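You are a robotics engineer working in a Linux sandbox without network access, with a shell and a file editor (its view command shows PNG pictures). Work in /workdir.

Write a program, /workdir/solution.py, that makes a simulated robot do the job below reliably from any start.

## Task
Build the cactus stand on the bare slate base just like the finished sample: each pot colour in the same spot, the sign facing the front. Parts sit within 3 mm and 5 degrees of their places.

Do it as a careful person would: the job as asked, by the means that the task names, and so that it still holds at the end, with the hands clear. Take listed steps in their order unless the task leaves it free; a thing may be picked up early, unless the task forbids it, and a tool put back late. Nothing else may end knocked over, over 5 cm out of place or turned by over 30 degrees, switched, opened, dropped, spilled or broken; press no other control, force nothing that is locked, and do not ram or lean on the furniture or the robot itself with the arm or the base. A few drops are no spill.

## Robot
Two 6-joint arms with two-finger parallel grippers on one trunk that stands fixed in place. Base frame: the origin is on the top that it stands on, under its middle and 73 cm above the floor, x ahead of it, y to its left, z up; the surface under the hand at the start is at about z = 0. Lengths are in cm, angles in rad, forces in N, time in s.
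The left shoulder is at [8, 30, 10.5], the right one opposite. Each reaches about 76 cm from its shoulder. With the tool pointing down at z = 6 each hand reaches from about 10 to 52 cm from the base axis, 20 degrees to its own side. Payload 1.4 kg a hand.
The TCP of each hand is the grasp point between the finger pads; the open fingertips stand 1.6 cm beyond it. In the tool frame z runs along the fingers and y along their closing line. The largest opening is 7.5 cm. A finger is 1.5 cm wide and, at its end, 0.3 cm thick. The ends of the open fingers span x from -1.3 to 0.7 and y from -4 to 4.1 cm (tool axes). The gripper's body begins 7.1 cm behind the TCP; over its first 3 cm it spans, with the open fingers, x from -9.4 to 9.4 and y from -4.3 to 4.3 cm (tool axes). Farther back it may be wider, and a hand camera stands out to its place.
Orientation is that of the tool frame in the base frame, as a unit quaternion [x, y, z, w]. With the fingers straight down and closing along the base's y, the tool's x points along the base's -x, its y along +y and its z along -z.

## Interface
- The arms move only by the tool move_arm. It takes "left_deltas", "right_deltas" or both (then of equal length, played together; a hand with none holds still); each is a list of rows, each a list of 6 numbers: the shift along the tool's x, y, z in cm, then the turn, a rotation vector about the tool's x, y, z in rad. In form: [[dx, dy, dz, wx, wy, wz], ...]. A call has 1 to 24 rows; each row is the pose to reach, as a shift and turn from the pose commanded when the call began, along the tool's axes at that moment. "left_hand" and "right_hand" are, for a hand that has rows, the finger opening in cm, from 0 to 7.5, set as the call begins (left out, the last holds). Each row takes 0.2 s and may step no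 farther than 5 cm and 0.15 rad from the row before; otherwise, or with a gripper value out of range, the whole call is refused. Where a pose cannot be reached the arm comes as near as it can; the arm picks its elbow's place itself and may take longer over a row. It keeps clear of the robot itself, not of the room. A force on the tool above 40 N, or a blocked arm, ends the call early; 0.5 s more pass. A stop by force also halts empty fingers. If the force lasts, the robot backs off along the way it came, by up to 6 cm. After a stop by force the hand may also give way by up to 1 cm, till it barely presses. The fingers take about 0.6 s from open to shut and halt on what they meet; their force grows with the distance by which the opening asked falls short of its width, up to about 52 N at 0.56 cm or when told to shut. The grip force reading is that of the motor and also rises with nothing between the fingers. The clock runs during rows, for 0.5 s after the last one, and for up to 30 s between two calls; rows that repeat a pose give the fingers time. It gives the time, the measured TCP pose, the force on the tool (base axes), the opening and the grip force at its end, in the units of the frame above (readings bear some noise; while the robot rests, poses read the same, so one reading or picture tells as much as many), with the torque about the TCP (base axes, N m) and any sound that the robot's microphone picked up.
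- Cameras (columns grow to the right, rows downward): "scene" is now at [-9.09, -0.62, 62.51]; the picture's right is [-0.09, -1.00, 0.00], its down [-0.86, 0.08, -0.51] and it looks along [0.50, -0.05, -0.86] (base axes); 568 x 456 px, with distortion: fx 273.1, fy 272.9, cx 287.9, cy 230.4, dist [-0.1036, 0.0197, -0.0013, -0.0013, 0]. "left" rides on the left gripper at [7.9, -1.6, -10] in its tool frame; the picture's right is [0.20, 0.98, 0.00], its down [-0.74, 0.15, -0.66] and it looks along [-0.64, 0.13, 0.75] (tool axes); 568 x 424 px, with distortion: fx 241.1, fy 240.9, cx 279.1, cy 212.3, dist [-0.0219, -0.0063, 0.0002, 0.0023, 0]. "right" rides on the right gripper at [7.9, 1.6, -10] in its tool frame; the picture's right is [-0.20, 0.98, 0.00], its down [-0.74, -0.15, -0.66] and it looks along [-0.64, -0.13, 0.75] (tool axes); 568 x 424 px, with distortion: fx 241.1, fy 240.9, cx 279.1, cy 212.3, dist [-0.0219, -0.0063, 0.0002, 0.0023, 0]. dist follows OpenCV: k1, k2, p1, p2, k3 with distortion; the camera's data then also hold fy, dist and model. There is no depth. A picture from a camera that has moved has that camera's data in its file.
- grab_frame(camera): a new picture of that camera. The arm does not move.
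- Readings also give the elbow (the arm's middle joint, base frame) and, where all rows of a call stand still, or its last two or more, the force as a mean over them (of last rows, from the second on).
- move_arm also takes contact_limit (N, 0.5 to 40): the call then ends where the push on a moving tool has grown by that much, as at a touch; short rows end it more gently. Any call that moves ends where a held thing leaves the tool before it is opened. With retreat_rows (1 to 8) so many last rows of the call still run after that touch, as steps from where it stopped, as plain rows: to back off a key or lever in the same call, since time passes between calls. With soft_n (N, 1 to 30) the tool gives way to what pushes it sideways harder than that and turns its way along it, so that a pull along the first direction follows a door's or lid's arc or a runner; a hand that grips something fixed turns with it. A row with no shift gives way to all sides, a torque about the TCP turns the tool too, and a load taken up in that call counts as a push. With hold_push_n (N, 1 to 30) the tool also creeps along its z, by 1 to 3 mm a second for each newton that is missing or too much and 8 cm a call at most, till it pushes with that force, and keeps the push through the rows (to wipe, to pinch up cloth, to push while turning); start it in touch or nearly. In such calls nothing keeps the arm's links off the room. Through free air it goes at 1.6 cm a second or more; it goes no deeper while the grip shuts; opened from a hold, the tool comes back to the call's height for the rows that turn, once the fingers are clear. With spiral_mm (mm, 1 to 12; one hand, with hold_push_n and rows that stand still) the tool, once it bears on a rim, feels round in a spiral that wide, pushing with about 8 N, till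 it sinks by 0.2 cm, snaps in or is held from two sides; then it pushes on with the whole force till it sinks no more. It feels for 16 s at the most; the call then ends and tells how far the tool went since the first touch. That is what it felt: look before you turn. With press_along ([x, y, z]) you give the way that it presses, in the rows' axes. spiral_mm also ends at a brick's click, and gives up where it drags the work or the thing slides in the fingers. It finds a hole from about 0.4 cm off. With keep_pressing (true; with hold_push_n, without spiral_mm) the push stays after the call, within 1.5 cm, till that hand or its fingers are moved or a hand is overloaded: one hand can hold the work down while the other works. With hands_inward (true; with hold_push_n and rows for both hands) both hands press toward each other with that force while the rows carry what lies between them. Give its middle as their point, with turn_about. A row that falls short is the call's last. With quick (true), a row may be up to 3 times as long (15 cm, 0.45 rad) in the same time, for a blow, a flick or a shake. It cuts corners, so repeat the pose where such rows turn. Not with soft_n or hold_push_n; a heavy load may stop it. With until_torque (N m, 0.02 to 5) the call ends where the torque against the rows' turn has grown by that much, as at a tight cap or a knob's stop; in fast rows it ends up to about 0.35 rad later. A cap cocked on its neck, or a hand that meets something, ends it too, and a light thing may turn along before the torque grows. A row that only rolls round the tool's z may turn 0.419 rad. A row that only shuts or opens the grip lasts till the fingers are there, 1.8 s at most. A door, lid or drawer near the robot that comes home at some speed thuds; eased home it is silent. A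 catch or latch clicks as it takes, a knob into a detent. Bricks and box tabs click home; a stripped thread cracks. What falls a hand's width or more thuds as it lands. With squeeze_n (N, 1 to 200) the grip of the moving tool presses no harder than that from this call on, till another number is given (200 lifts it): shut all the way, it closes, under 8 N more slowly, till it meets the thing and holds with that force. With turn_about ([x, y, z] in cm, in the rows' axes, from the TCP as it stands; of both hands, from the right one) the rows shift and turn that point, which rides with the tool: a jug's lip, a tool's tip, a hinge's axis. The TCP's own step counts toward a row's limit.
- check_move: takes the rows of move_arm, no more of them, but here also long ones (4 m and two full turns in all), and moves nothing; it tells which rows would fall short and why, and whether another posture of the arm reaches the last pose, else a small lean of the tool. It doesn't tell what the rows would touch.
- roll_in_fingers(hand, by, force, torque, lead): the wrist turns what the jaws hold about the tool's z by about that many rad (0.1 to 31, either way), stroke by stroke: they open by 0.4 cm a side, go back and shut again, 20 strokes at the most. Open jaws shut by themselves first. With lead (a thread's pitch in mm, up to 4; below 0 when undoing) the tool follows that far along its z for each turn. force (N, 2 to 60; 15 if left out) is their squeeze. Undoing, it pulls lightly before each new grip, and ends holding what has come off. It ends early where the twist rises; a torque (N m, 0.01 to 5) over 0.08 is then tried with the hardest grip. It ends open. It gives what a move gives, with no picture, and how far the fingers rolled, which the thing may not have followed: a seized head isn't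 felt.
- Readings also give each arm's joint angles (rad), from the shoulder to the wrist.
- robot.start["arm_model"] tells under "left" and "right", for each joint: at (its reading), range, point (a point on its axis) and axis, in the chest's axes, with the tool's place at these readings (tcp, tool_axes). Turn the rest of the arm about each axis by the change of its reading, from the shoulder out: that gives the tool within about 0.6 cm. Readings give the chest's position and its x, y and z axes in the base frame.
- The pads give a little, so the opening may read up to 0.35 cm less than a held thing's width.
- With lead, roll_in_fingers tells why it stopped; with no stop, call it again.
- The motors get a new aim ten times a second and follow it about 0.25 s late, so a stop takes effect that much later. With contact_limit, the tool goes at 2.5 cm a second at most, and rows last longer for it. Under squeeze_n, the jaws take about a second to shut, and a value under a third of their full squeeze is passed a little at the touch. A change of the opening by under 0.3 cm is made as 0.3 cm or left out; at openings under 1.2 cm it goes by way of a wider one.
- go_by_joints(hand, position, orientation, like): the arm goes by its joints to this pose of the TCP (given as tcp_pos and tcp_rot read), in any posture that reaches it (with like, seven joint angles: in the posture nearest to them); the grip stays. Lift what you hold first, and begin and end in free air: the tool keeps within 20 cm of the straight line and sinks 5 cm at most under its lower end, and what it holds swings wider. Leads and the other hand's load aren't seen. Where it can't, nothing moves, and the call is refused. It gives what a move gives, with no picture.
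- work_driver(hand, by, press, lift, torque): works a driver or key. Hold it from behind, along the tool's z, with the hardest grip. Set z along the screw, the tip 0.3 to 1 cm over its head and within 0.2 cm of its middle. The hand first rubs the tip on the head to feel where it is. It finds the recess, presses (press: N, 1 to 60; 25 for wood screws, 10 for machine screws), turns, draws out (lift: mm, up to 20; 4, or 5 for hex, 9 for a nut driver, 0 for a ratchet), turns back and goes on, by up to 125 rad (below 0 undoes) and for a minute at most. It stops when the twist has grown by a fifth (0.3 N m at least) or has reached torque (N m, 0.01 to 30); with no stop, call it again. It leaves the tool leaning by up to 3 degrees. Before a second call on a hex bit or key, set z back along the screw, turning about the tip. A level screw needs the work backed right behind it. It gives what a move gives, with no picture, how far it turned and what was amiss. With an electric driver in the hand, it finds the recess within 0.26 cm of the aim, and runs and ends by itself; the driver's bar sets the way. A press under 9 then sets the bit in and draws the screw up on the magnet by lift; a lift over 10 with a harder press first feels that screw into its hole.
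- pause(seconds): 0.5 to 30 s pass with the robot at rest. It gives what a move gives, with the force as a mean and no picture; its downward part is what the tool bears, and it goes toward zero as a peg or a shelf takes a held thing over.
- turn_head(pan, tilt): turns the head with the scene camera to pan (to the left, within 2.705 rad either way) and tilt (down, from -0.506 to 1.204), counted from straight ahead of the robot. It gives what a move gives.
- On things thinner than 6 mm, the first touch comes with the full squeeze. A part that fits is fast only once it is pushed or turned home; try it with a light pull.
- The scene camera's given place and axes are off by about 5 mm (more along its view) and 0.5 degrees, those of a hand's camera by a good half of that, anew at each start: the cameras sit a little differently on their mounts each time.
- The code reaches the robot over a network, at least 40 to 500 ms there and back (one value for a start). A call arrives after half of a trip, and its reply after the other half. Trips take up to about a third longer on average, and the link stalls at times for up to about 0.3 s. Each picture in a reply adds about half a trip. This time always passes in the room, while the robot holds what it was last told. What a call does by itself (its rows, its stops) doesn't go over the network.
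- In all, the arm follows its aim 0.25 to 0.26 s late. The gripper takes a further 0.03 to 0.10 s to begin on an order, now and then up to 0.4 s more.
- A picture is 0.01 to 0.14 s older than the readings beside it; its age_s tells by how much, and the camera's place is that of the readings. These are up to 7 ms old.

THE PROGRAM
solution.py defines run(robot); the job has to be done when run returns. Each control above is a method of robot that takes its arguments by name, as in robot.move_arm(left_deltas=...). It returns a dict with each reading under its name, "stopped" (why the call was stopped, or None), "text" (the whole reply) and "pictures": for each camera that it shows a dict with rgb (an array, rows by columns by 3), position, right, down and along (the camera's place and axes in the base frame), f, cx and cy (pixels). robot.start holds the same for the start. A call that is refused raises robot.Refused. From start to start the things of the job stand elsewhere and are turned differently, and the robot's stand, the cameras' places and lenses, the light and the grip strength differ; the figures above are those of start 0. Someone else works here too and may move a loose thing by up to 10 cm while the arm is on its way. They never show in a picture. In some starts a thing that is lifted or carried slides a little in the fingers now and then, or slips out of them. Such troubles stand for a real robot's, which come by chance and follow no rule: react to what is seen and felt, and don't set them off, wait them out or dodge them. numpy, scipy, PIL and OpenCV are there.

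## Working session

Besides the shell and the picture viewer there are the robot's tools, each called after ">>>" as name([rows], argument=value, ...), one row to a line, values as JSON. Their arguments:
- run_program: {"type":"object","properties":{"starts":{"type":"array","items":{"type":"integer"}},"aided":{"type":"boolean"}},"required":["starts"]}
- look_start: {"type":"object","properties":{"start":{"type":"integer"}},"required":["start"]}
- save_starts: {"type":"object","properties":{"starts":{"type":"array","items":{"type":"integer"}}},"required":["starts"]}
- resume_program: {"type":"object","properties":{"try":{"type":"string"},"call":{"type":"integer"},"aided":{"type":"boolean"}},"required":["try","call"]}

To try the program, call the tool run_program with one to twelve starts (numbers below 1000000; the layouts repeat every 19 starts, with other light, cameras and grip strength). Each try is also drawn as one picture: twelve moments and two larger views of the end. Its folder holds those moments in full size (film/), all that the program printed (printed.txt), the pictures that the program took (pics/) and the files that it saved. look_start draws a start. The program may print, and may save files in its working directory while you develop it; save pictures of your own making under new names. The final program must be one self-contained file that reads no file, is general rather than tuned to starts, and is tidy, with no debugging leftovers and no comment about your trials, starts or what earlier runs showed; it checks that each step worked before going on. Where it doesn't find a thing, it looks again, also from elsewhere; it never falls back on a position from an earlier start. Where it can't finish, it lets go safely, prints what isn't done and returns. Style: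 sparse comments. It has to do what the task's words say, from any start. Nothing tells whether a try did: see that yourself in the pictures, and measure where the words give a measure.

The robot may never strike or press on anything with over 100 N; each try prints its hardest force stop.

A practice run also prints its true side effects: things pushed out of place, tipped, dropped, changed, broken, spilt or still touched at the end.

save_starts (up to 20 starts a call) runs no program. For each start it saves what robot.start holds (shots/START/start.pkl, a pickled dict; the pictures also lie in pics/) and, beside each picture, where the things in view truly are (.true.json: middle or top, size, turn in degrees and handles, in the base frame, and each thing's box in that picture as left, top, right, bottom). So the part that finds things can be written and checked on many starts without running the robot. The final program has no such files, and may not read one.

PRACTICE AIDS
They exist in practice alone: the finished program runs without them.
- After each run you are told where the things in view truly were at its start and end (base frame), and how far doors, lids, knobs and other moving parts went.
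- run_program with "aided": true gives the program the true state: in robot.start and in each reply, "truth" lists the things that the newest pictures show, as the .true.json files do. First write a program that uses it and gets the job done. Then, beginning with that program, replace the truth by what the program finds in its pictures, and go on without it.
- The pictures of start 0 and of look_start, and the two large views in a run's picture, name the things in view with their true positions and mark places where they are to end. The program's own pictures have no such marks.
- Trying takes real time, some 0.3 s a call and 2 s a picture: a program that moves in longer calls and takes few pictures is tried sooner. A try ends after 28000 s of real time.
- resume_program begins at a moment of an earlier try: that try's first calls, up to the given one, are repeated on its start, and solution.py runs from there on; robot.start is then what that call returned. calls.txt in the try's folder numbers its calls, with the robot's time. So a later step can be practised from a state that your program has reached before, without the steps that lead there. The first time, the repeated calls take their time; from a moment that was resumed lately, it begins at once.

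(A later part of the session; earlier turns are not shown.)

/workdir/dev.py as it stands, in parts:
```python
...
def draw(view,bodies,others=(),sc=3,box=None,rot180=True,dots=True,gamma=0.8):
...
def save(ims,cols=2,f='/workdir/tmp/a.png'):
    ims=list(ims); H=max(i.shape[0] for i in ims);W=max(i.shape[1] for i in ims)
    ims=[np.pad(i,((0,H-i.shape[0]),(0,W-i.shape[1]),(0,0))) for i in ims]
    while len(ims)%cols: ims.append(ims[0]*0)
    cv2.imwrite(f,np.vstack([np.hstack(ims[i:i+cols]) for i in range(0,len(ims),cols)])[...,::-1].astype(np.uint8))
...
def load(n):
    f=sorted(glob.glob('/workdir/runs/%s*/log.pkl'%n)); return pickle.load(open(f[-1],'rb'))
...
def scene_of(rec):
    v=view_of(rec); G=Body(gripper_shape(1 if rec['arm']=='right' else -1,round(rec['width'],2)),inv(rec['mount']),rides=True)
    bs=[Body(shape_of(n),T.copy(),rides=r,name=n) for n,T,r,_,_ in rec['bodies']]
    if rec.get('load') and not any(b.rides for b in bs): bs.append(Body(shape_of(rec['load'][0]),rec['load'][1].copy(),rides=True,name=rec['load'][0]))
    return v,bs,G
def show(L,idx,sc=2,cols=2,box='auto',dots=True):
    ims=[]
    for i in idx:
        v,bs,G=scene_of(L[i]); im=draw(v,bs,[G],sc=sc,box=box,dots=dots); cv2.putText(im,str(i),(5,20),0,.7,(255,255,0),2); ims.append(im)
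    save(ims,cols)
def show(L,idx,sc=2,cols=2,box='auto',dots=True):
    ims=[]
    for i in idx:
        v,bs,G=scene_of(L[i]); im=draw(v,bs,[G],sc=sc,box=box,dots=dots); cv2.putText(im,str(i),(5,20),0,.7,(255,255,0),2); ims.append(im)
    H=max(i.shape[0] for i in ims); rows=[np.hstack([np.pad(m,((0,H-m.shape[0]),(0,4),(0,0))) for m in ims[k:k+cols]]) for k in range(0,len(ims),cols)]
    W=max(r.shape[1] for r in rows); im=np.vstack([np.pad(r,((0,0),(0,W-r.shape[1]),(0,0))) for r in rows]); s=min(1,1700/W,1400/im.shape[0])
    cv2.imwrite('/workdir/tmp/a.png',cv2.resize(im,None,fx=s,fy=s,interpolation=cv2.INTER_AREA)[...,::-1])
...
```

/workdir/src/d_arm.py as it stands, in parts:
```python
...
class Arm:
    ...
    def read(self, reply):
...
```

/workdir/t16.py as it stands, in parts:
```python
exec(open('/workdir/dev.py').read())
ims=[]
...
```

```bash
cd /workdir && cp -r src src_030; sed -n '/panel_1/,/board_0/p' runs/030_start104/log.txt | grep -v "^[0-9]* load\|settle" | cut -c1-150 | head -90
```

```text
27 snapshot 81 panel_1 
28 plan ('panel', 1) panel 1 l cost=0.28 lean=20. turn=0.
29 part panel 1 l score=0.78 d=[0.45,0.31,-0.26,0.25,0.04,0.78] n=276.
30 part panel 1 l score=0.77 d=[-0.14,-0.01,-0.,0.28,-0.05,-0.02] n=253.
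32 part panel 1 l score=0.76 d=[0.,-0.03,-0.,0.06,0.21,-0.06] n=222.
34 grip l w=0.34 e=[0.01,-0.03,-0.17,0.08,0.15,-0.28] f=[0.8,0.3,0.3]
37 stand l score=0.98 d=[0.16,0.45,-0.01,0.81,0.29,0.29] sd=[0.05,0.03,0.03] lean=[]
38 aside r score=0.82 s2=0.91 d=[0.1,0.,0.06,-0.,-0.14,-0.01] sd=[0.02,0.02,0.03] n=216.
39 snapshot 107 hover 
41 stand l score=1. d=[-0.11,-0.3,0.01,-0.39,-0.13,-0.37] sd=[0.04,0.03,0.04] lean=[]
42 aside r score=0.81 s2=0.83 d=[-0.01,0.,0.12,0.01,0.23,-0.01] sd=[0.03,0.02,0.03] n=216.
46 stand l score=0.99 d=[-0.02,-0.04,-0.02,-0.07,0.19,-0.2] sd=[0.04,0.04,0.04] lean=[]
47 aside r score=0.8 s2=0.87 d=[0.02,0.,0.06,0.01,0.22,-0.] sd=[0.03,0.02,0.03] n=210.
51 stand l score=0.99 d=[-0.03,0.03,-0.01,0.,0.02,-0.02] sd=[0.04,0.04,0.04] lean=[]
52 aside r score=0.81 s2=0.85 d=[-0.02,0.,-0.03,0.,-0.11,-0.] sd=[0.03,0.02,0.03] n=214.
55 aligned l e=[0.09,-0.08,1.,-0.6,0.11,0.03] f=[-2.,2.5,1.1]
56 tap l e=[0.07,-0.05,0.88,-0.42,0.2,0.04] f=[-2.8,3.6,2.6]
57 tap l e=[-0.,0.1,0.13,0.55,0.71,0.18] f=[-1.1,1.5,4.7]
59 stand l score=0.99 d=[0.03,0.04,-0.07,0.06,-0.01,0.18] sd=[0.03,0.02,0.02] lean=[]
60 aside r score=0.71 s2=0.82 d=[0.03,0.,-0.19,0.01,-0.58,0.01] sd=[0.03,0.02,0.04] n=194.
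61 press l e=[0.03,0.03,-0.08,0.61,-0.2,-0.05] f=[0.8,-3.2,8.5]
62 stand l score=0.92 d=[0.04,-0.18,0.12,-0.53,-0.18,-0.16] sd=[0.05,0.04,0.04] lean=[0.21]
63 placed panel 1 l ok=1. score=0.84 d=[0.02,0.01,-0.07,-0.05,0.28,-0.14] n=181.
64 snapshot 148 panel_-1 
65 plan ('panel', -1) panel 2 r cost=0.57 lean=20. turn=0.
66 part panel 2 r score=0.53 d=[1.06,0.89,0.08,0.93,0.08,4.09] n=164.
67 STOP r text=stopped in row 2 (right hand): the force on the tool passed its limit at 40 N (the readings are from after the stop); the commanded pos
68 TROUBLE the right arm stopped: stopped in row 2 (right hand): the force on the tool passed its limit at 40 N (the readings are from after the stop)
69 snapshot 155 trouble 
70 survey  things=[('rack', 44.2, 7.2, -1), ('panel 2', 45.3, 5.6, 3), ('holder', 41.2, -7.0, -1), ('sign', 41.2, -7.0, -1), ('base', 29.5, -7.5, 8), 
71 plan ('panel', -1) panel 2 l cost=1.46 lean=34. turn=0.
72 part panel 2 l score=0.77 d=[0.16,-0.57,0.08,-1.,0.07,-3.2] n=166.
73 part panel 2 l score=0.7 d=[0.07,-0.02,-0.02,-0.22,0.07,0.46] n=256.
75 part panel 2 l score=0.62 d=[-0.07,-0.04,-0.02,-0.,-0.03,-0.01] n=192.
77 grip l w=0.34 e=[0.15,-0.,0.12,0.29,-0.88,0.33] f=[-2.,0.4,-0.7]
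80 stand l score=0.88 d=[-0.01,0.07,0.19,-0.01,0.01,0.13] sd=[0.03,0.03,0.01] lean=[0.13]
81 aside r score=0.88 s2=0.76 d=[-0.68,-0.,-0.1,-0.02,-0.18,-0.02] sd=[0.03,0.02,0.03] n=226.
82 snapshot 182 hover 
84 stand l score=0.88 d=[0.,0.02,-0.11,-0.01,-0.04,-0.02] sd=[0.03,0.04,0.02] lean=[0.15]
85 aside r score=0.88 s2=0.74 d=[-0.05,-0.,-0.04,-0.01,-0.42,-0.03] sd=[0.03,0.02,0.03] n=216.
89 stand l score=0.88 d=[-0.,-0.02,-0.05,0.02,0.15,-0.01] sd=[0.03,0.03,0.01] lean=[0.11]
90 aside r score=0.86 s2=0.7 d=[-0.01,-0.,-0.06,-0.01,0.61,-0.04] sd=[0.03,0.02,0.04] n=219.
94 stand l score=0.86 d=[-0.01,0.02,0.04,0.18,0.05,-0.05] sd=[0.03,0.04,0.02] lean=[0.]
95 aside r score=0.87 s2=0.72 d=[-0.,-0.,0.02,-0.01,-0.2,-0.03] sd=[0.03,0.02,0.04] n=217.
98 aligned l e=[0.1,-0.02,0.95,-1.08,0.65,-0.72] f=[2.7,-6.7,3.8]
99 tap l e=[0.03,0.05,0.76,-0.91,0.94,-0.69] f=[-1.9,1.1,4.3]
100 tap l e=[-0.,0.1,0.63,-0.75,1.03,-0.7] f=[0.4,-1.7,3.1]
101 tap l e=[-0.08,0.1,-0.06,-0.37,1.44,-0.59] f=[-3.8,3.2,6.3]
103 stand l score=0.88 d=[0.1,0.11,-0.24,0.07,0.14,0.29] sd=[0.03,0.03,0.01] lean=[0.06]
104 aside r score=0.85 s2=0.67 d=[-0.06,-0.,-0.03,0.01,0.75,-0.02] sd=[0.03,0.02,0.04] n=207.
105 press l e=[-0.06,0.,0.07,-0.12,1.3,-0.26] f=[-2.4,5.7,3.6]
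106 stand l score=0.87 d=[-0.12,-0.22,0.21,-0.43,-0.48,-0.47] sd=[0.04,0.04,0.02] lean=[0.2,0.22]
107 placed panel 2 l ok=1. score=0.87 d=[-0.01,-0.01,-0.04,-0.14,0.95,-0.02] n=136.
108 snapshot 226 board_0 
```

View /workdir/runs/030_start104/film.png

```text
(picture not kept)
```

```bash
cd /workdir && sed -n '/board_0/,$p' runs/030_start104/log.txt | grep -v "^[0-9]* settle" | cut -c1-125 | awk 'NR<62'; sed -n '/board_0/,$p' runs/030_start104/log.txt | grep -E "plan|TROUBLE|press|grip" | cut -c1-130
```

```text
108 snapshot 226 board_0 
109 plan ('board', 0) board 4 l cost=0.15 lean=14. turn=0.
110 part board 4 l score=0.89 d=[-0.2,0.12,0.16,0.84,-0.11,0.56] n=251.
111 part board 4 l score=0.9 d=[-0.06,-0.06,0.06,-0.26,-0.06,-0.58] n=249.
113 part board 4 l score=0.88 d=[0.23,-0.1,-0.16,-0.72,0.22,0.19] n=260.
115 grip l w=2.89 e=[0.23,-0.23,-0.02,-0.83,-0.8,0.22] f=[-0.5,-1.,0.6]
116 load l score=0.89 loose=5. d=[-0.02,0.07,0.02,0.45,-0.33,0.2] n=190. w=2.89
117 load l score=0.92 loose=5. d=[-0.,0.,-0.,-0.2,-0.51,0.15] n=199. w=2.89
118 stand l score=0.78 d=[-0.16,0.08,-0.03,0.6,0.48,0.14] sd=[0.04,0.04,0.02] lean=[2.54,0.01]
119 snapshot 248 hover 
120 load l score=0.94 loose=5. d=[-0.,0.01,0.01,0.45,-0.48,0.19] n=200. w=2.89
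121 stand l score=0.71 d=[-0.39,-0.09,-0.14,-0.05,0.3,-0.27] sd=[0.04,0.03,0.02] lean=[2.74,0.72]
124 load l score=0.94 loose=5. d=[-0.,0.01,0.,0.68,-0.61,0.18] n=200. w=2.89
125 stand l score=0.64 d=[0.14,0.08,0.06,-0.1,-0.09,0.03] sd=[0.04,0.04,0.02] lean=[2.95,0.89]
128 load l score=0.97 loose=5. d=[-0.01,0.01,0.01,0.35,-0.79,0.13] n=200. w=2.89
129 stand l score=0.66 d=[0.06,0.01,0.01,0.03,0.04,0.04] sd=[0.04,0.04,0.02] lean=[3.32,1.12]
132 aligned l e=[0.45,0.01,2.38,-0.36,1.89,0.3] f=[-2.5,5.3,7.2]
133 load l score=0.97 loose=5. d=[-0.,0.01,-0.,1.16,-0.97,0.03] n=198. w=2.89
134 stand l score=0.88 d=[0.07,-0.02,0.02,-0.01,-0.11,0.21] sd=[0.03,0.03,0.02] lean=[3.67,1.9]
137 load l score=0.99 loose=5. d=[-0.01,0.01,0.,0.61,-0.95,-0.05] n=199. w=2.89
138 stand l score=0.7 d=[0.,-0.03,-0.03,-0.02,-0.09,-0.05] sd=[0.04,0.04,0.02] lean=[3.86,2.21]
141 load l score=0.96 loose=5. d=[-0.,0.,0.,0.26,-1.1,-0.03] n=198. w=2.89
142 stand l score=0.69 d=[0.01,0.03,-0.01,0.01,0.02,0.02] sd=[0.04,0.04,0.02] lean=[4.2,2.37]
145 aligned l e=[0.25,-0.03,2.46,-0.06,3.85,0.06] f=[-4.3,6.8,6.2]
146 load l score=0.98 loose=5. d=[-0.01,0.,-0.,0.94,-1.05,-0.16] n=200. w=2.89
147 stand l score=0.89 d=[-0.04,-0.11,0.06,-0.11,0.03,0.12] sd=[0.03,0.03,0.02] lean=[4.03,2.85]
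150 load l score=0.98 loose=5. d=[-0.,0.01,0.,0.79,-1.2,-0.13] n=199. w=2.89
151 stand l score=0.68 d=[-0.02,0.03,-0.05,0.08,0.09,-0.22] sd=[0.04,0.03,0.02] lean=[4.,3.07]
154 load l score=0.97 loose=5. d=[-0.,0.01,0.,0.75,-1.33,-0.11] n=199. w=2.89
155 stand l score=0.7 d=[-0.01,-0.01,-0.01,0.01,-0.01,-0.08] sd=[0.04,0.03,0.02] lean=[3.94,3.43]
158 aligned l e=[0.26,-0.09,2.45,-0.65,3.84,0.01] f=[-5.2,7.,6.2]
159 load l score=0.96 loose=5. d=[-0.,0.01,0.01,1.19,-1.23,-0.16] n=199. w=2.92
160 stand l score=0.82 d=[-0.04,-0.04,0.03,-0.01,-0.,0.23] sd=[0.03,0.03,0.02] lean=[4.92,3.56]
163 load l score=0.92 loose=5. d=[-0.01,0.,0.01,0.74,-1.29,-0.19] n=200. w=2.92
164 stand l score=0.69 d=[0.05,0.,-0.06,0.05,-0.44,-0.06] sd=[0.03,0.03,0.02] lean=[6.87,4.3]
167 load l score=0.93 loose=5. d=[-0.,0.02,0.01,0.69,-1.31,-0.13] n=198. w=2.92
168 stand l score=0.83 d=[-0.01,0.01,0.02,0.13,0.21,-0.03] sd=[0.03,0.03,0.02] lean=[8.19,4.94]
171 aligned l e=[0.44,0.12,2.4,-0.47,1.51,0.5] f=[3.5,-0.6,11.7]
172 load l score=0.98 loose=5. d=[0.,0.01,0.01,1.05,-1.46,-0.1] n=199. w=2.92
173 stand l score=0.79 d=[-0.,-0.05,0.02,-0.23,0.16,0.02] sd=[0.03,0.03,0.02] lean=[7.02,5.01]
176 load l score=0.96 loose=5. d=[0.01,0.01,0.,1.44,-1.4,0.01] n=197. w=2.92
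177 stand l score=0.65 d=[0.05,-0.01,-0.01,0.09,-0.31,0.] sd=[0.03,0.03,0.02] lean=[8.87,5.46]
180 load l score=0.96 loose=5. d=[0.01,0.02,0.01,0.99,-1.61,0.04] n=199. w=2.92
181 stand l score=0.88 d=[0.04,0.04,-0.03,-0.03,0.47,0.16] sd=[0.03,0.03,0.01] lean=[8.58,5.72]
184 aligned l e=[0.3,-0.,2.5,-0.3,4.05,0.22] f=[-4.9,7.9,7.7]
185 load l score=0.92 loose=5. d=[0.,0.01,0.,1.54,-1.52,-0.09] n=197. w=2.92
186 stand l score=0.79 d=[-0.17,-0.11,0.07,-0.11,0.07,-0.39] sd=[0.03,0.03,0.02] lean=[7.87,5.7]
189 load l score=0.94 loose=5. d=[0.01,0.01,0.01,1.12,-1.53,0.03] n=196. w=2.92
190 stand l score=0.58 d=[0.22,0.1,-0.07,0.3,-0.08,0.51] sd=[0.03,0.03,0.02] lean=[7.83,5.28]
193 load l score=0.96 loose=5. d=[0.01,0.,0.,1.08,-1.65,0.] n=200. w=2.92
194 stand l score=0.6 d=[0.03,-0.,0.02,0.02,-0.08,0.03] sd=[0.03,0.03,0.01] lean=[8.72,4.56]
197 aligned l e=[0.37,-0.33,2.45,-1.09,3.25,0.1] f=[-3.8,7.6,7.1]
198 load l score=0.93 loose=5. d=[0.,0.03,0.01,2.56,-1.61,-0.17] n=193. w=2.89
199 stand l score=0.8 d=[-0.09,-0.07,0.07,-0.19,-0.17,0.01] sd=[0.03,0.03,0.01] lean=[10.02,4.4]
202 load l score=0.93 loose=5. d=[-0.,0.02,0.01,2.13,-1.39,-0.2] n=193. w=2.89
203 stand l score=0.84 d=[0.06,0.01,-0.09,0.06,-0.24,-0.14] sd=[0.02,0.03,0.01] lean=[10.89,4.1]
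206 load l score=0.95 loose=5. d=[-0.02,0.02,0.02,2.63,-1.24,-0.14] n=191. w=2.89
207 stand l score=0.61 d=[0.01,-0.01,-0.02,0.02,0.36,0.13] sd=[0.02,0.03,0.01] lean=[12.1,4.85]
210 aligned l e=[0.51,-0.67,2.49,-1.85,2.37,-0.22] f=[1.9,-1.3,9.4]
211 load l score=0.93 loose=5. d=[-0.01,0.03,0.01,2.56,-1.28,-0.16] n=184. w=2.89
212 stand l score=0.77 d=[-0.13,-0.08,0.15,-0.22,-0.46,-0.15] sd=[0.02,0.03,0.02] lean=[10.85,4.77]
109 plan ('board', 0) board 4 l cost=0.15 lean=14. turn=0.
115 grip l w=2.89 e=[0.23,-0.23,-0.02,-0.83,-0.8,0.22] f=[-0.5,-1.,0.6]
236 TROUBLE the stand isn't where it was 
241 plan ('board', 0) board 5 r cost=0.19 lean=14. turn=0.
247 grip r w=2.92 e=[-0.,0.02,0.05,0.16,-0.69,-0.16] f=[-0.4,1.1,0.8]
265 press r e=[-0.08,-0.12,0.27,-6.51,0.26,0.52] f=[0.2,-0.3,6.4]
268 press r e=[-0.04,-0.17,-0.23,-12.04,0.45,-0.13] f=[0.2,2.8,12.]
286 press r e=[0.02,-0.34,-0.04,-10.69,0.69,0.39] f=[-0.5,-0.4,6.5]
291 TROUBLE the stand isn't where it was 
294 TROUBLE the right hand can't reach there 
297 TROUBLE the right hand can't reach there 
300 TROUBLE the right hand can't reach there 
303 TROUBLE the right hand can't reach there 
306 TROUBLE the right hand can't reach there 
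309 TROUBLE the right hand can't reach there 
```

```bash
cd /workdir && grep -B2 -A6 "TROUBLE" runs/030_start110/log.txt | cut -c1-160; python - <<'E'
exec(open('/workdir/dev.py').read())
ims=[]
for n,idx in (('030_start104',[66,72]),('030_start110',None)):
    L=load(n)
    idx=idx or [i for i,r in enumerate(L) if r['tag'].startswith('part panel 2')][:2]
    for i in idx:
        v,bs,G=scene_of(L[i]); im=draw(v,bs,[G],sc=3,box=(170,20,400,330)); cv2.putText(im,'%s %d %.2f'%(n[-3:],i,L[i]['kw']['score']),(5,20),0,.7,(255,255,0),2); ims.append(cv2.resize(im,None,fx=.6,fy=.6,interpolation=cv2.INTER_AREA))
save(ims,4)
E
```

```text
66 part panel 2 r score=0.65 d=[-0.89,-1.36,-0.1,-2.98,-0.08,0.01] n=271.
67 part panel 2 r score=0.27 d=[0.01,0.49,-0.03,-1.13,0.02,0.63] n=113.
68 TROUBLE the panel 2 isn't where it was 
69 snapshot 147 trouble 
70 survey  things=[('rack', 44.0, 7.2, -1), ('panel 2', 43.0, 3.4, -1), ('holder', 40.8, -7.5, -1), ('sign', 40.8, -7.5, -1), ('base', 31.1, -9.2, 0), ('sample'
71 plan ('panel', -1) panel 2 l cost=1.73 lean=41. turn=0.
72 part panel 2 l score=0.8 d=[1.,1.25,0.04,3.09,0.25,0.91] n=285.
73 part panel 2 l score=0.77 d=[-0.04,0.01,-0.,0.17,0.08,0.13] n=269.
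74 settle l k=0. e=[0.19,-0.07,-0.14,-0.1,-0.21,-0.06]
```

View /workdir/tmp/a.png

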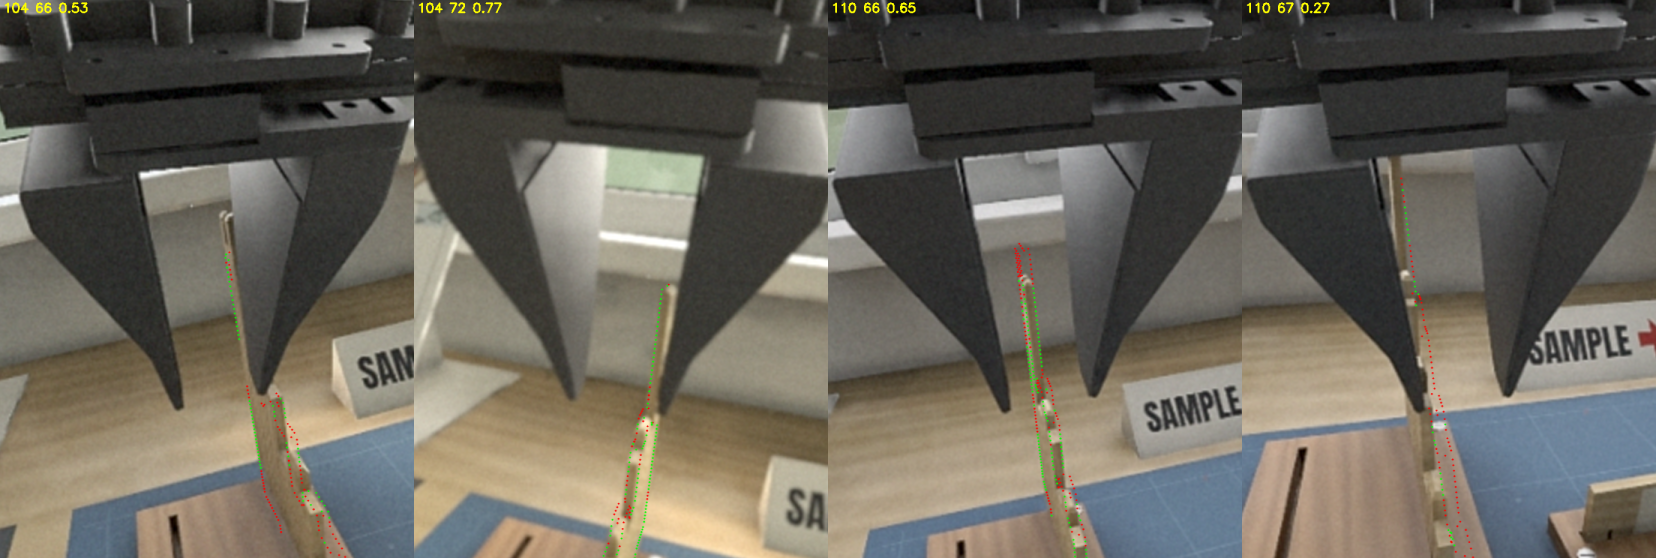

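```bash
cd /workdir && python - <<'E'
exec(open('/workdir/dev.py').read())
L=load('030_start104')
show(L,[106,118,121,129],sc=1.5,cols=2,box=None)
for i in (106,118,121,129,132): print(i,L[i]['q'],L[i]['tool'][:3,3],L[i]['tool'][:3,2],L[i]['tool'][:3,0])
E
```

```text
106 [1.128 0.904 0.619 1.464 2.07  1.24 ] [ 30.604 -12.717  10.068] [ 0.515  0.083 -0.853] [-0.844 -0.127 -0.521]
118 [ 1.046  0.57   1.257  1.107  1.445 -0.352] [26.432 -6.858  7.835] [ 0.026 -0.233 -0.972] [-0.151  0.96  -0.234]
121 [ 1.055  0.574  1.258  1.101  1.444 -0.348] [26.139 -7.158  7.67 ] [ 0.024 -0.235 -0.972] [-0.147  0.96  -0.236]
129 [ 1.025  0.607  1.203  1.139  1.362 -0.373] [26.364 -7.489  7.782] [-0.047 -0.261 -0.964] [-0.153  0.956 -0.251]
132 [ 1.033  0.588  1.235  1.107  1.384 -0.366] [26.389 -7.51   7.742] [-0.021 -0.266 -0.964] [-0.15   0.954 -0.26 ]
```

View /workdir/tmp/a.png

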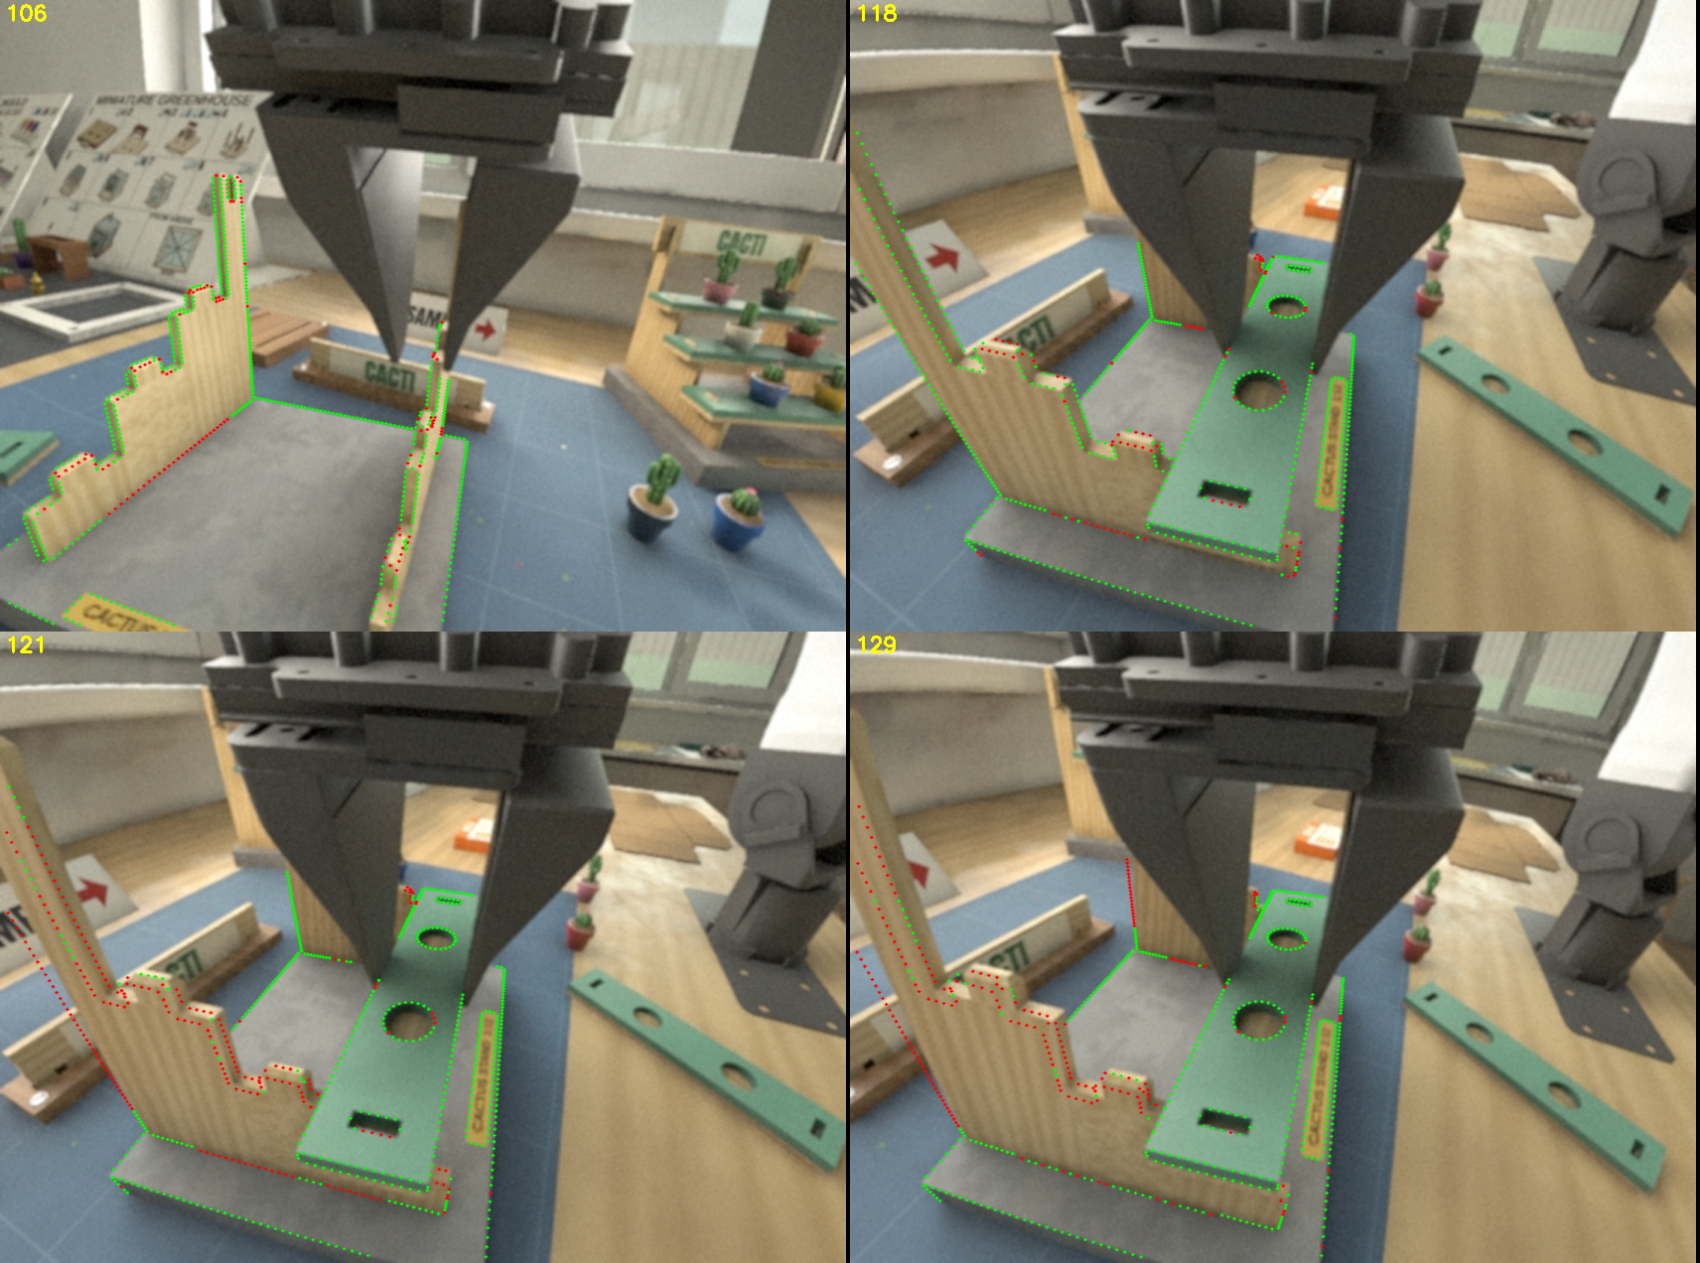

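```bash
cd /workdir && wc -l src/*.py && cat src/a_geom.py src/b_shapes.py
```

```text
    97 src/a_geom.py
   225 src/b_shapes.py
   317 src/c_vision.py
   117 src/c_visionz.py
   248 src/d_arm.py
   122 src/e_room.py
    56 src/f_calib.py
    21 src/g_note.py
   124 src/h_bench.py
   211 src/i_survey.py
   128 src/j_place.py
   438 src/k_job.py
  2104 total
import collections
import contextlib
import copy
import functools
import itertools

import cv2
import numpy as np
from scipy import ndimage
from scipy.optimize import linear_sum_assignment
from scipy.spatial import ConvexHull, Delaunay
from scipy.spatial.distance import cdist, pdist
from scipy.spatial.transform import Rotation

EX, EY, EZ = np.eye(3)
DEG = np.pi / 180


# ---------------------------------------------------------------- geometry

def unit(v):
    v = np.asarray(v, float)
    return v / (np.linalg.norm(v, axis=-1, keepdims=True) + 1e-12)


def rot(w):
    return cv2.Rodrigues(np.array(w, float))[0]


def rotvec(R):
    v = np.array([R[2, 1] - R[1, 2], R[0, 2] - R[2, 0], R[1, 0] - R[0, 1]]) / 2
    sin, cos = np.sqrt(v @ v), (np.trace(R) - 1) / 2
    if cos < -0.9:
        return Rotation.from_matrix(R).as_rotvec()
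    return v * np.arctan2(sin, cos) / max(sin, 1e-12)


def frame(x, y, z):
    return Rotation.from_matrix(np.array([x, y, z], float).T).as_matrix()


def pose(p=(0, 0, 0), R=None):
    T = np.eye(4)
    T[:3, 3] = p
    if R is not None:
        T[:3, :3] = R
    return T


def flat_pose(x, y, yaw, z=0.0):
    return pose((x, y, z), rot(EZ * yaw))


def inv(T):
    return pose(-T[:3, :3].T @ T[:3, 3], T[:3, :3].T)


def apply(T, P):
    return np.asarray(P, float) @ T[:3, :3].T + T[:3, 3]


def nudge(T, d):
    """T shifted and turned along its own axes."""
    return T @ pose(d[:3], rot(d[3:]))


def gap(A, B):
    """The nudge that takes A to B."""
    D = inv(A) @ B
    return np.r_[D[:3, 3], rotvec(D[:3, :3])]


def shifted(T, d):
    return pose(T[:3, 3] + d, T[:3, :3])


def yaw_of(T):
    return np.arctan2(T[1, 0], T[0, 0])


def tilt_of(T):
    return np.arccos(np.clip(T[2, 2], -1, 1))


def wrap(a):
    return (a + np.pi) % (2 * np.pi) - np.pi


def tool_axes(yaw, lean=0.0):
    """Fingers down, heading along yaw, their tips swung ahead by lean."""
    return rot(EZ * yaw) @ rot(-EY * lean) @ np.diag([-1.0, 1.0, -1.0])


def spread(shift, turn):
    """Information matrix of a pose that is known to so many cm and degrees."""
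    s = np.r_[np.ones(3) * shift, np.ones(3) * turn * DEG]
    return np.diag(1 / s ** 2)


# ---------------------------------------------------------------- the kit and the gripper

SOLID, CREASE, DARK, WARM, PLAIN, RIM, LIMB, FAINT = range(8)


class Shape:
    """Edges to look for, and convex solids that hide what lies behind them."""

    def __init__(self, colour, step=0.2, halo=0.0):
        self.colour, self.step, self.halo = np.array(colour, float), step, halo
        self.lines, self.solids = [], []

    def line(self, a, b, n1, n2, kind=SOLID, trim=0.08):
        self.lines.append((np.array(a, float), np.array(b, float), unit(n1), unit(n2), kind, trim))

    def box(self, x, y, z):
        self.solids.append(np.array(list(itertools.product(x, y, z)), float))

    def loop(self, corners, normal, kind, inward=False, trim=0.08):
        """The border of a face whose corners run anticlockwise about its normal."""
        for a, b in zip(corners, np.roll(corners, -1, 0)):
            self.line(a, b, normal, np.cross(b - a, normal) * (-1 if inward else 1), kind, trim)

    def prism(self, corners, depth):
        """The edges of a face swept along depth; its corners run anticlockwise about depth."""
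        corners, depth = np.array(corners, float), np.array(depth, float)
        self.loop(corners + depth, unit(depth), SOLID)
        self.loop(corners[::-1], -unit(depth), SOLID)
        for a, b, c in zip(np.roll(corners, 1, 0), corners, np.roll(corners, -1, 0)):
            if np.cross(b - a, c - b) @ depth > 0:
                self.line(b, b + depth, np.cross(b - a, depth), np.cross(c - b, depth))

    def finish(self):
        rows = []
        for k, (a, b, n1, n2, kind, trim) in enumerate(self.lines):
            length = np.linalg.norm(b - a)
            count = max(1, int(round((length - 2 * trim) / self.step)))
            for t in (trim + (np.arange(count) + 0.5) / count * (length - 2 * trim)) / length:
                rows.append(np.r_[a + t * (b - a), (b - a) / length, n1, n2, kind, k, t])
        self.rows = np.array(rows).reshape(-1, 15)
        faces = [np.unique(ConvexHull(s).equations.round(5), axis=0) for s in self.solids]
        most = max([len(f) for f in faces], default=0)
        self.planes = np.array([np.vstack([f] + [f[:1]] * (most - len(f))) for f in faces])
        self.corners = np.vstack(self.solids) if self.solids else np.zeros((1, 3))
        self.centre = (self.corners.min(0) + self.corners.max(0)) / 2
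        self.radius = np.linalg.norm(self.corners - self.centre, axis=1).max()
        self.blocks = np.array([np.r_[s.min(0), s.max(0), 0] for s in self.solids])
        return self

    def skin(self, step):
        """Points along the edges of its solids."""
        out = []
        for s in self.solids:
            for face in ConvexHull(s).simplices:
                for a, b in itertools.combinations(s[face], 2):
                    out.append(np.linspace(a, b, 2 + int(np.linalg.norm(b - a) / step)))
        out = np.vstack(out)
        return out[np.unique(np.round(out / step * 1.5), axis=0, return_index=True)[1]]

    def points(self, eye):
        r = self.rows
        return r[:, :3], r[:, 3:6], r[:, 6:9], r[:, 9:12], r[:, 12].astype(int), r[:, 13:]


def rectangle(x, y, z):
    return np.array([(x[0], y[0], z), (x[1], y[0], z), (x[1], y[1], z), (x[0], y[1], z)], float)


def circle(x, y, z, r, n=20):
    a = np.arange(n) * 2 * np.pi / n
    return np.c_[x + r * np.cos(a), y + r * np.sin(a), np.full(n, z)]


@functools.lru_cache(64)
def gripper_shape(side, opening):
    """The fingers at this opening and the body behind them, in the tool's frame."""
    S = Shape((1, 1, 1), halo=0.06)
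    for s in (1, -1):
        def at(x, y, z):
            return np.array([x, s * (opening / 2 + y), z])

        def pad(x, z):
            return at(x, 0.047 * (1.6 - z) - 0.02, z)

        near = [pad(0.55, 1.6), pad(0.52, -5)]
        far = [pad(-0.54, 1.6), pad(-2.2, 0), pad(-4.74, -3)]
        back = [at(0.55, 0.27, 1.6), at(0.55, 0.75, -1.08), at(0.52, 2.41, -5)]
        face = (0, -s, -0.047)
        S.line(*near, face, EX, LIMB, 0.15)
        S.line(near[0], far[0], face, EZ, LIMB, 0.15)
        S.line(near[0], back[0], EX, EZ, LIMB, 0.05)
        for a, b in zip(far, far[1:]):
            S.line(a, b, face, np.cross(b - a, EY) * np.sign(np.cross(b - a, EY)[2]), LIMB, 0.15)
        for a, b in zip(back, back[1:]):
            S.line(a, b, EX, np.cross(b - a, EX) * np.sign(s * np.cross(b - a, EX)[1]), LIMB, 0.15)
        waist = [pad(0.55, -1.08), pad(-3.15, -1.08), back[1], at(-3.15, 0.75, -1.08)]
        S.solids.append(np.array([near[0], far[0], far[1], back[0], at(-0.54, 0.27, 1.6)] + waist))
        S.solids.append(np.array(waist + [far[2], back[2], at(-6.5, 2.41, -5), pad(-6.5, -5), pad(0.55, -6.3),
                                          at(0.55, 2.5, -6.3), pad(-8, -6.8), at(-8, 2.5, -6.8)]))
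    S.box((-9, 1.2), (-4.6, 4.6), (-12, -7.25))
    S.box((-9, 1.1), sorted(side * (np.array([3.6, -2.5]) - opening / 2)), (-7.6, -6.45))
    S.box((-9, -0.8), sorted(side * (np.array([0.0, 2.6]) + opening / 2)), (-7.8, -6.0))
    return S.finish()


def block_shape(x, y, z):
    S = Shape((1, 1, 1))
    S.box(x, y, z)
    return S.finish()


# A stand's frame: x to its back, y to its left, z up from the table.
WOOD, SLATE, GREEN = (178, 152, 104), (135, 142, 152), (92, 150, 122)
BASE_TOP, SLOT_X, SLOT_Y, TONGUE = 1.6, 0.6, 5.8, 0.82
STEP_X, STEP_Z, TAB = (-3.93, -0.73, 2.47), (2.0, 4.4, 6.8), 0.85
POST_X, POST_Z, FORK, NOTCH = 4.8, 12.68, 1.15, 1.0
BOARD_TOP, POCKET_Y, POCKET = 0.8, 2.4, 0.5
POT_TOP, POT_BAND, PLANT_TOP = 1.98, 1.33, 4.6
RACK_TOP, RACK_Y, HOLDER_FLOOR = 1.35, 2.5, 0.3


def base_shape():
    S = Shape(SLATE, 0.25)
    S.prism(rectangle((-6.3, 6.3), (-7.5, 7.5), 0), BASE_TOP * EZ)
    S.lines = [line for line in S.lines if max(line[0][2], line[1][2]) > 1]
    S.box((-6.3, 6.3), (-7.5, 7.5), (0, BASE_TOP))
    for y in (SLOT_Y, -SLOT_Y):
        S.loop(rectangle((SLOT_X - 3.51, SLOT_X + 3.51), (y - 0.21, y + 0.21), BASE_TOP), EZ, DARK, True)
    S.loop(rectangle((-6.07, -5.27), (-3.5, 3.5), BASE_TOP), EZ, WARM, True)
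    return S.finish()


def panel_shape():
    S = Shape(WOOD)
    border = []
    for x, z in zip(STEP_X, STEP_Z):
        front, top = round(x - 1.57, 2), z + TAB
        border += [(front, z), (x - 0.6, z), (x - 0.6, top - 0.1), (x - 0.5, top), (x + 0.5, top),
                   (x + 0.6, top - 0.1), (x + 0.6, z), (front + 3.2, z)]
        S.box((front, 5.5), (-0.2, 0.2), (0, z))
        S.box((x - 0.6, x + 0.6), (-0.2, 0.2), (z, top))
    floor = POST_Z - FORK
    border += [(4.1, POST_Z), (POST_X - 0.25, POST_Z), (POST_X - 0.25, floor), (POST_X + 0.25, floor),
               (POST_X + 0.25, POST_Z), (5.5, POST_Z), (5.5, 0), (3.5, 0), (3.5, -TONGUE),
               (-3.5, -TONGUE), (-3.5, 0), (-5.5, 0)]
    S.box((4.1, 5.5), (-0.2, 0.2), (0, floor))
    S.box((4.1, POST_X - 0.25), (-0.2, 0.2), (floor, POST_Z))
    S.box((POST_X + 0.25, 5.5), (-0.2, 0.2), (floor, POST_Z))
    S.box((-3.5, 3.5), (-0.2, 0.2), (-TONGUE, 0))
    S.prism([(x, -0.2, z) for x, z in border], 0.4 * EY)
    S.lines = [line for line in S.lines if max(line[0][2], line[1][2]) > -0.1]
    return S.finish()


def board_shape():
    S = Shape(GREEN)
    S.prism(rectangle((-1.5, 1.5), (-6.8, 6.8), 0.3), (BOARD_TOP - 0.3) * EZ)
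    S.box((-1.5, 1.5), (-6.8, 6.8), (0, BOARD_TOP))
    for s in (1, -1):
        S.loop(rectangle((-0.62, 0.62), (s * SLOT_Y - 0.22, s * SLOT_Y + 0.22), BOARD_TOP), EZ, DARK, True)
        S.loop(circle(0, s * POCKET_Y, BOARD_TOP, 0.82, 24), EZ, RIM, True, 0)
    return S.finish()


def sign_shape():
    S = Shape(WOOD)
    border = [(-6.8, 0)]
    for y in (-SLOT_Y, SLOT_Y):
        border += [(y - 0.22, 0), (y - 0.22, NOTCH), (y + 0.22, NOTCH), (y + 0.22, 0)]
    S.prism([(-0.2, y, z) for y, z in border + [(6.8, 0), (6.8, 2.8), (-6.8, 2.8)]], 0.4 * EX)
    for y in (5, -5):
        S.line((-0.2, y, 0.2), (-0.2, y, 2.6), -EX, y * EY, WARM)
    S.box((-0.2, 0.2), (-6.8, 6.8), (NOTCH, 2.8))
    S.box((-0.2, 0.2), (-5.58, 5.58), (0, NOTCH))
    S.box((-0.2, 0.2), (6.02, 6.8), (0, NOTCH))
    S.box((-0.2, 0.2), (-6.8, -6.02), (0, NOTCH))
    return S.finish()


class PotShape(Shape):
    """A round pot: its outline depends on where it is seen from."""
    WALLS = ((0, 0.68, POT_BAND, 0.88), (POT_BAND, 1.0, POT_TOP, 1.02))

    def __init__(self):
        super().__init__((1, 1, 1), 0.12)
        self.solids = [np.vstack([circle(0, 0, z0, r0 - 0.02, 12), circle(0, 0, z1, r1 - 0.02, 12)])
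                       for z0, r0, z1, r1 in self.WALLS]
        self.solids.append(np.vstack([circle(0, 0, POT_TOP, 0.55, 8), circle(0, 0, PLANT_TOP, 0.55, 8)]))
        self.finish()
        self.blocks = np.array([[0, 0, 0.9, 0, 0, PLANT_TOP - 0.8, 1.0]])

    def points(self, eye):
        facing, rows = np.arctan2(eye[1], eye[0]), []
        for r, z, half, faint in ((0.68, 0, 1.25, 0), (1.0, POT_BAND, 1.4, 1.1), (1.02, POT_TOP, 2.4, 1.5),
                                  (0.885, POT_TOP, 2.1, 3)):
            for a in np.linspace(-half, half, int(2 * half * r / self.step)):
                n = np.array([np.cos(facing + a), np.sin(facing + a), 0])
                rows.append((r * n + z * EZ, np.cross(EZ, n), n, FAINT if abs(a) < faint else PLAIN))
        for z0, r0, z1, r1 in self.WALLS:
            k = (r1 - r0) / (z1 - z0)
            half = np.arccos(np.clip((r0 + k * (eye[2] - z0)) / np.hypot(*eye[:2]), -1, 1))
            for a, z in itertools.product((facing - half, facing + half), np.arange(z0 + 0.1, z1 - 0.05, self.step)):
                n = np.array([np.cos(a), np.sin(a), 0])
                rows.append(((r0 + k * (z - z0)) * n + z * EZ, unit(k * n + EZ), n, PLAIN))
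        P, along, out, kind = map(np.array, zip(*rows))
        return P, along, unit(eye - P), out, kind, np.zeros((len(P), 2))


def sample_shape():
    S = Shape(GREEN)
    S.box((-6.3, 6.3), (-7.5, 7.5), (0, BASE_TOP))
    for x, z in zip(np.array(STEP_X) + SLOT_X, np.array(STEP_Z) + BASE_TOP):
        S.prism(rectangle((x - 1.5, x + 1.5), (-6.8, 6.8), z + 0.3), (BOARD_TOP - 0.3) * EZ)
        S.box((x - 1.5, 6.1), (-6.8, 6.8), (0, z + BOARD_TOP))
        for y in (POCKET_Y, -POCKET_Y):
            S.box((x - 1, x + 1), (y - 1, y + 1), (z, z + BOARD_TOP - POCKET + PLANT_TOP))
    S.box((4.7, 6.1), (-6.8, 6.8), (0, 15))
    return S.finish()


SAMPLE, POSTER = sample_shape(), block_shape((0, 16), (0, 45), (-2, 31))
RACK, HOLDER = block_shape((-4.6, 4.6), (-4.6, 4.6), (0, RACK_TOP)), block_shape((-1.2, 1.2), (-7.8, 7.8), (0, 0.85))
BASE, PANEL, BOARD, SIGN, POT = base_shape(), panel_shape(), board_shape(), sign_shape(), PotShape()
```

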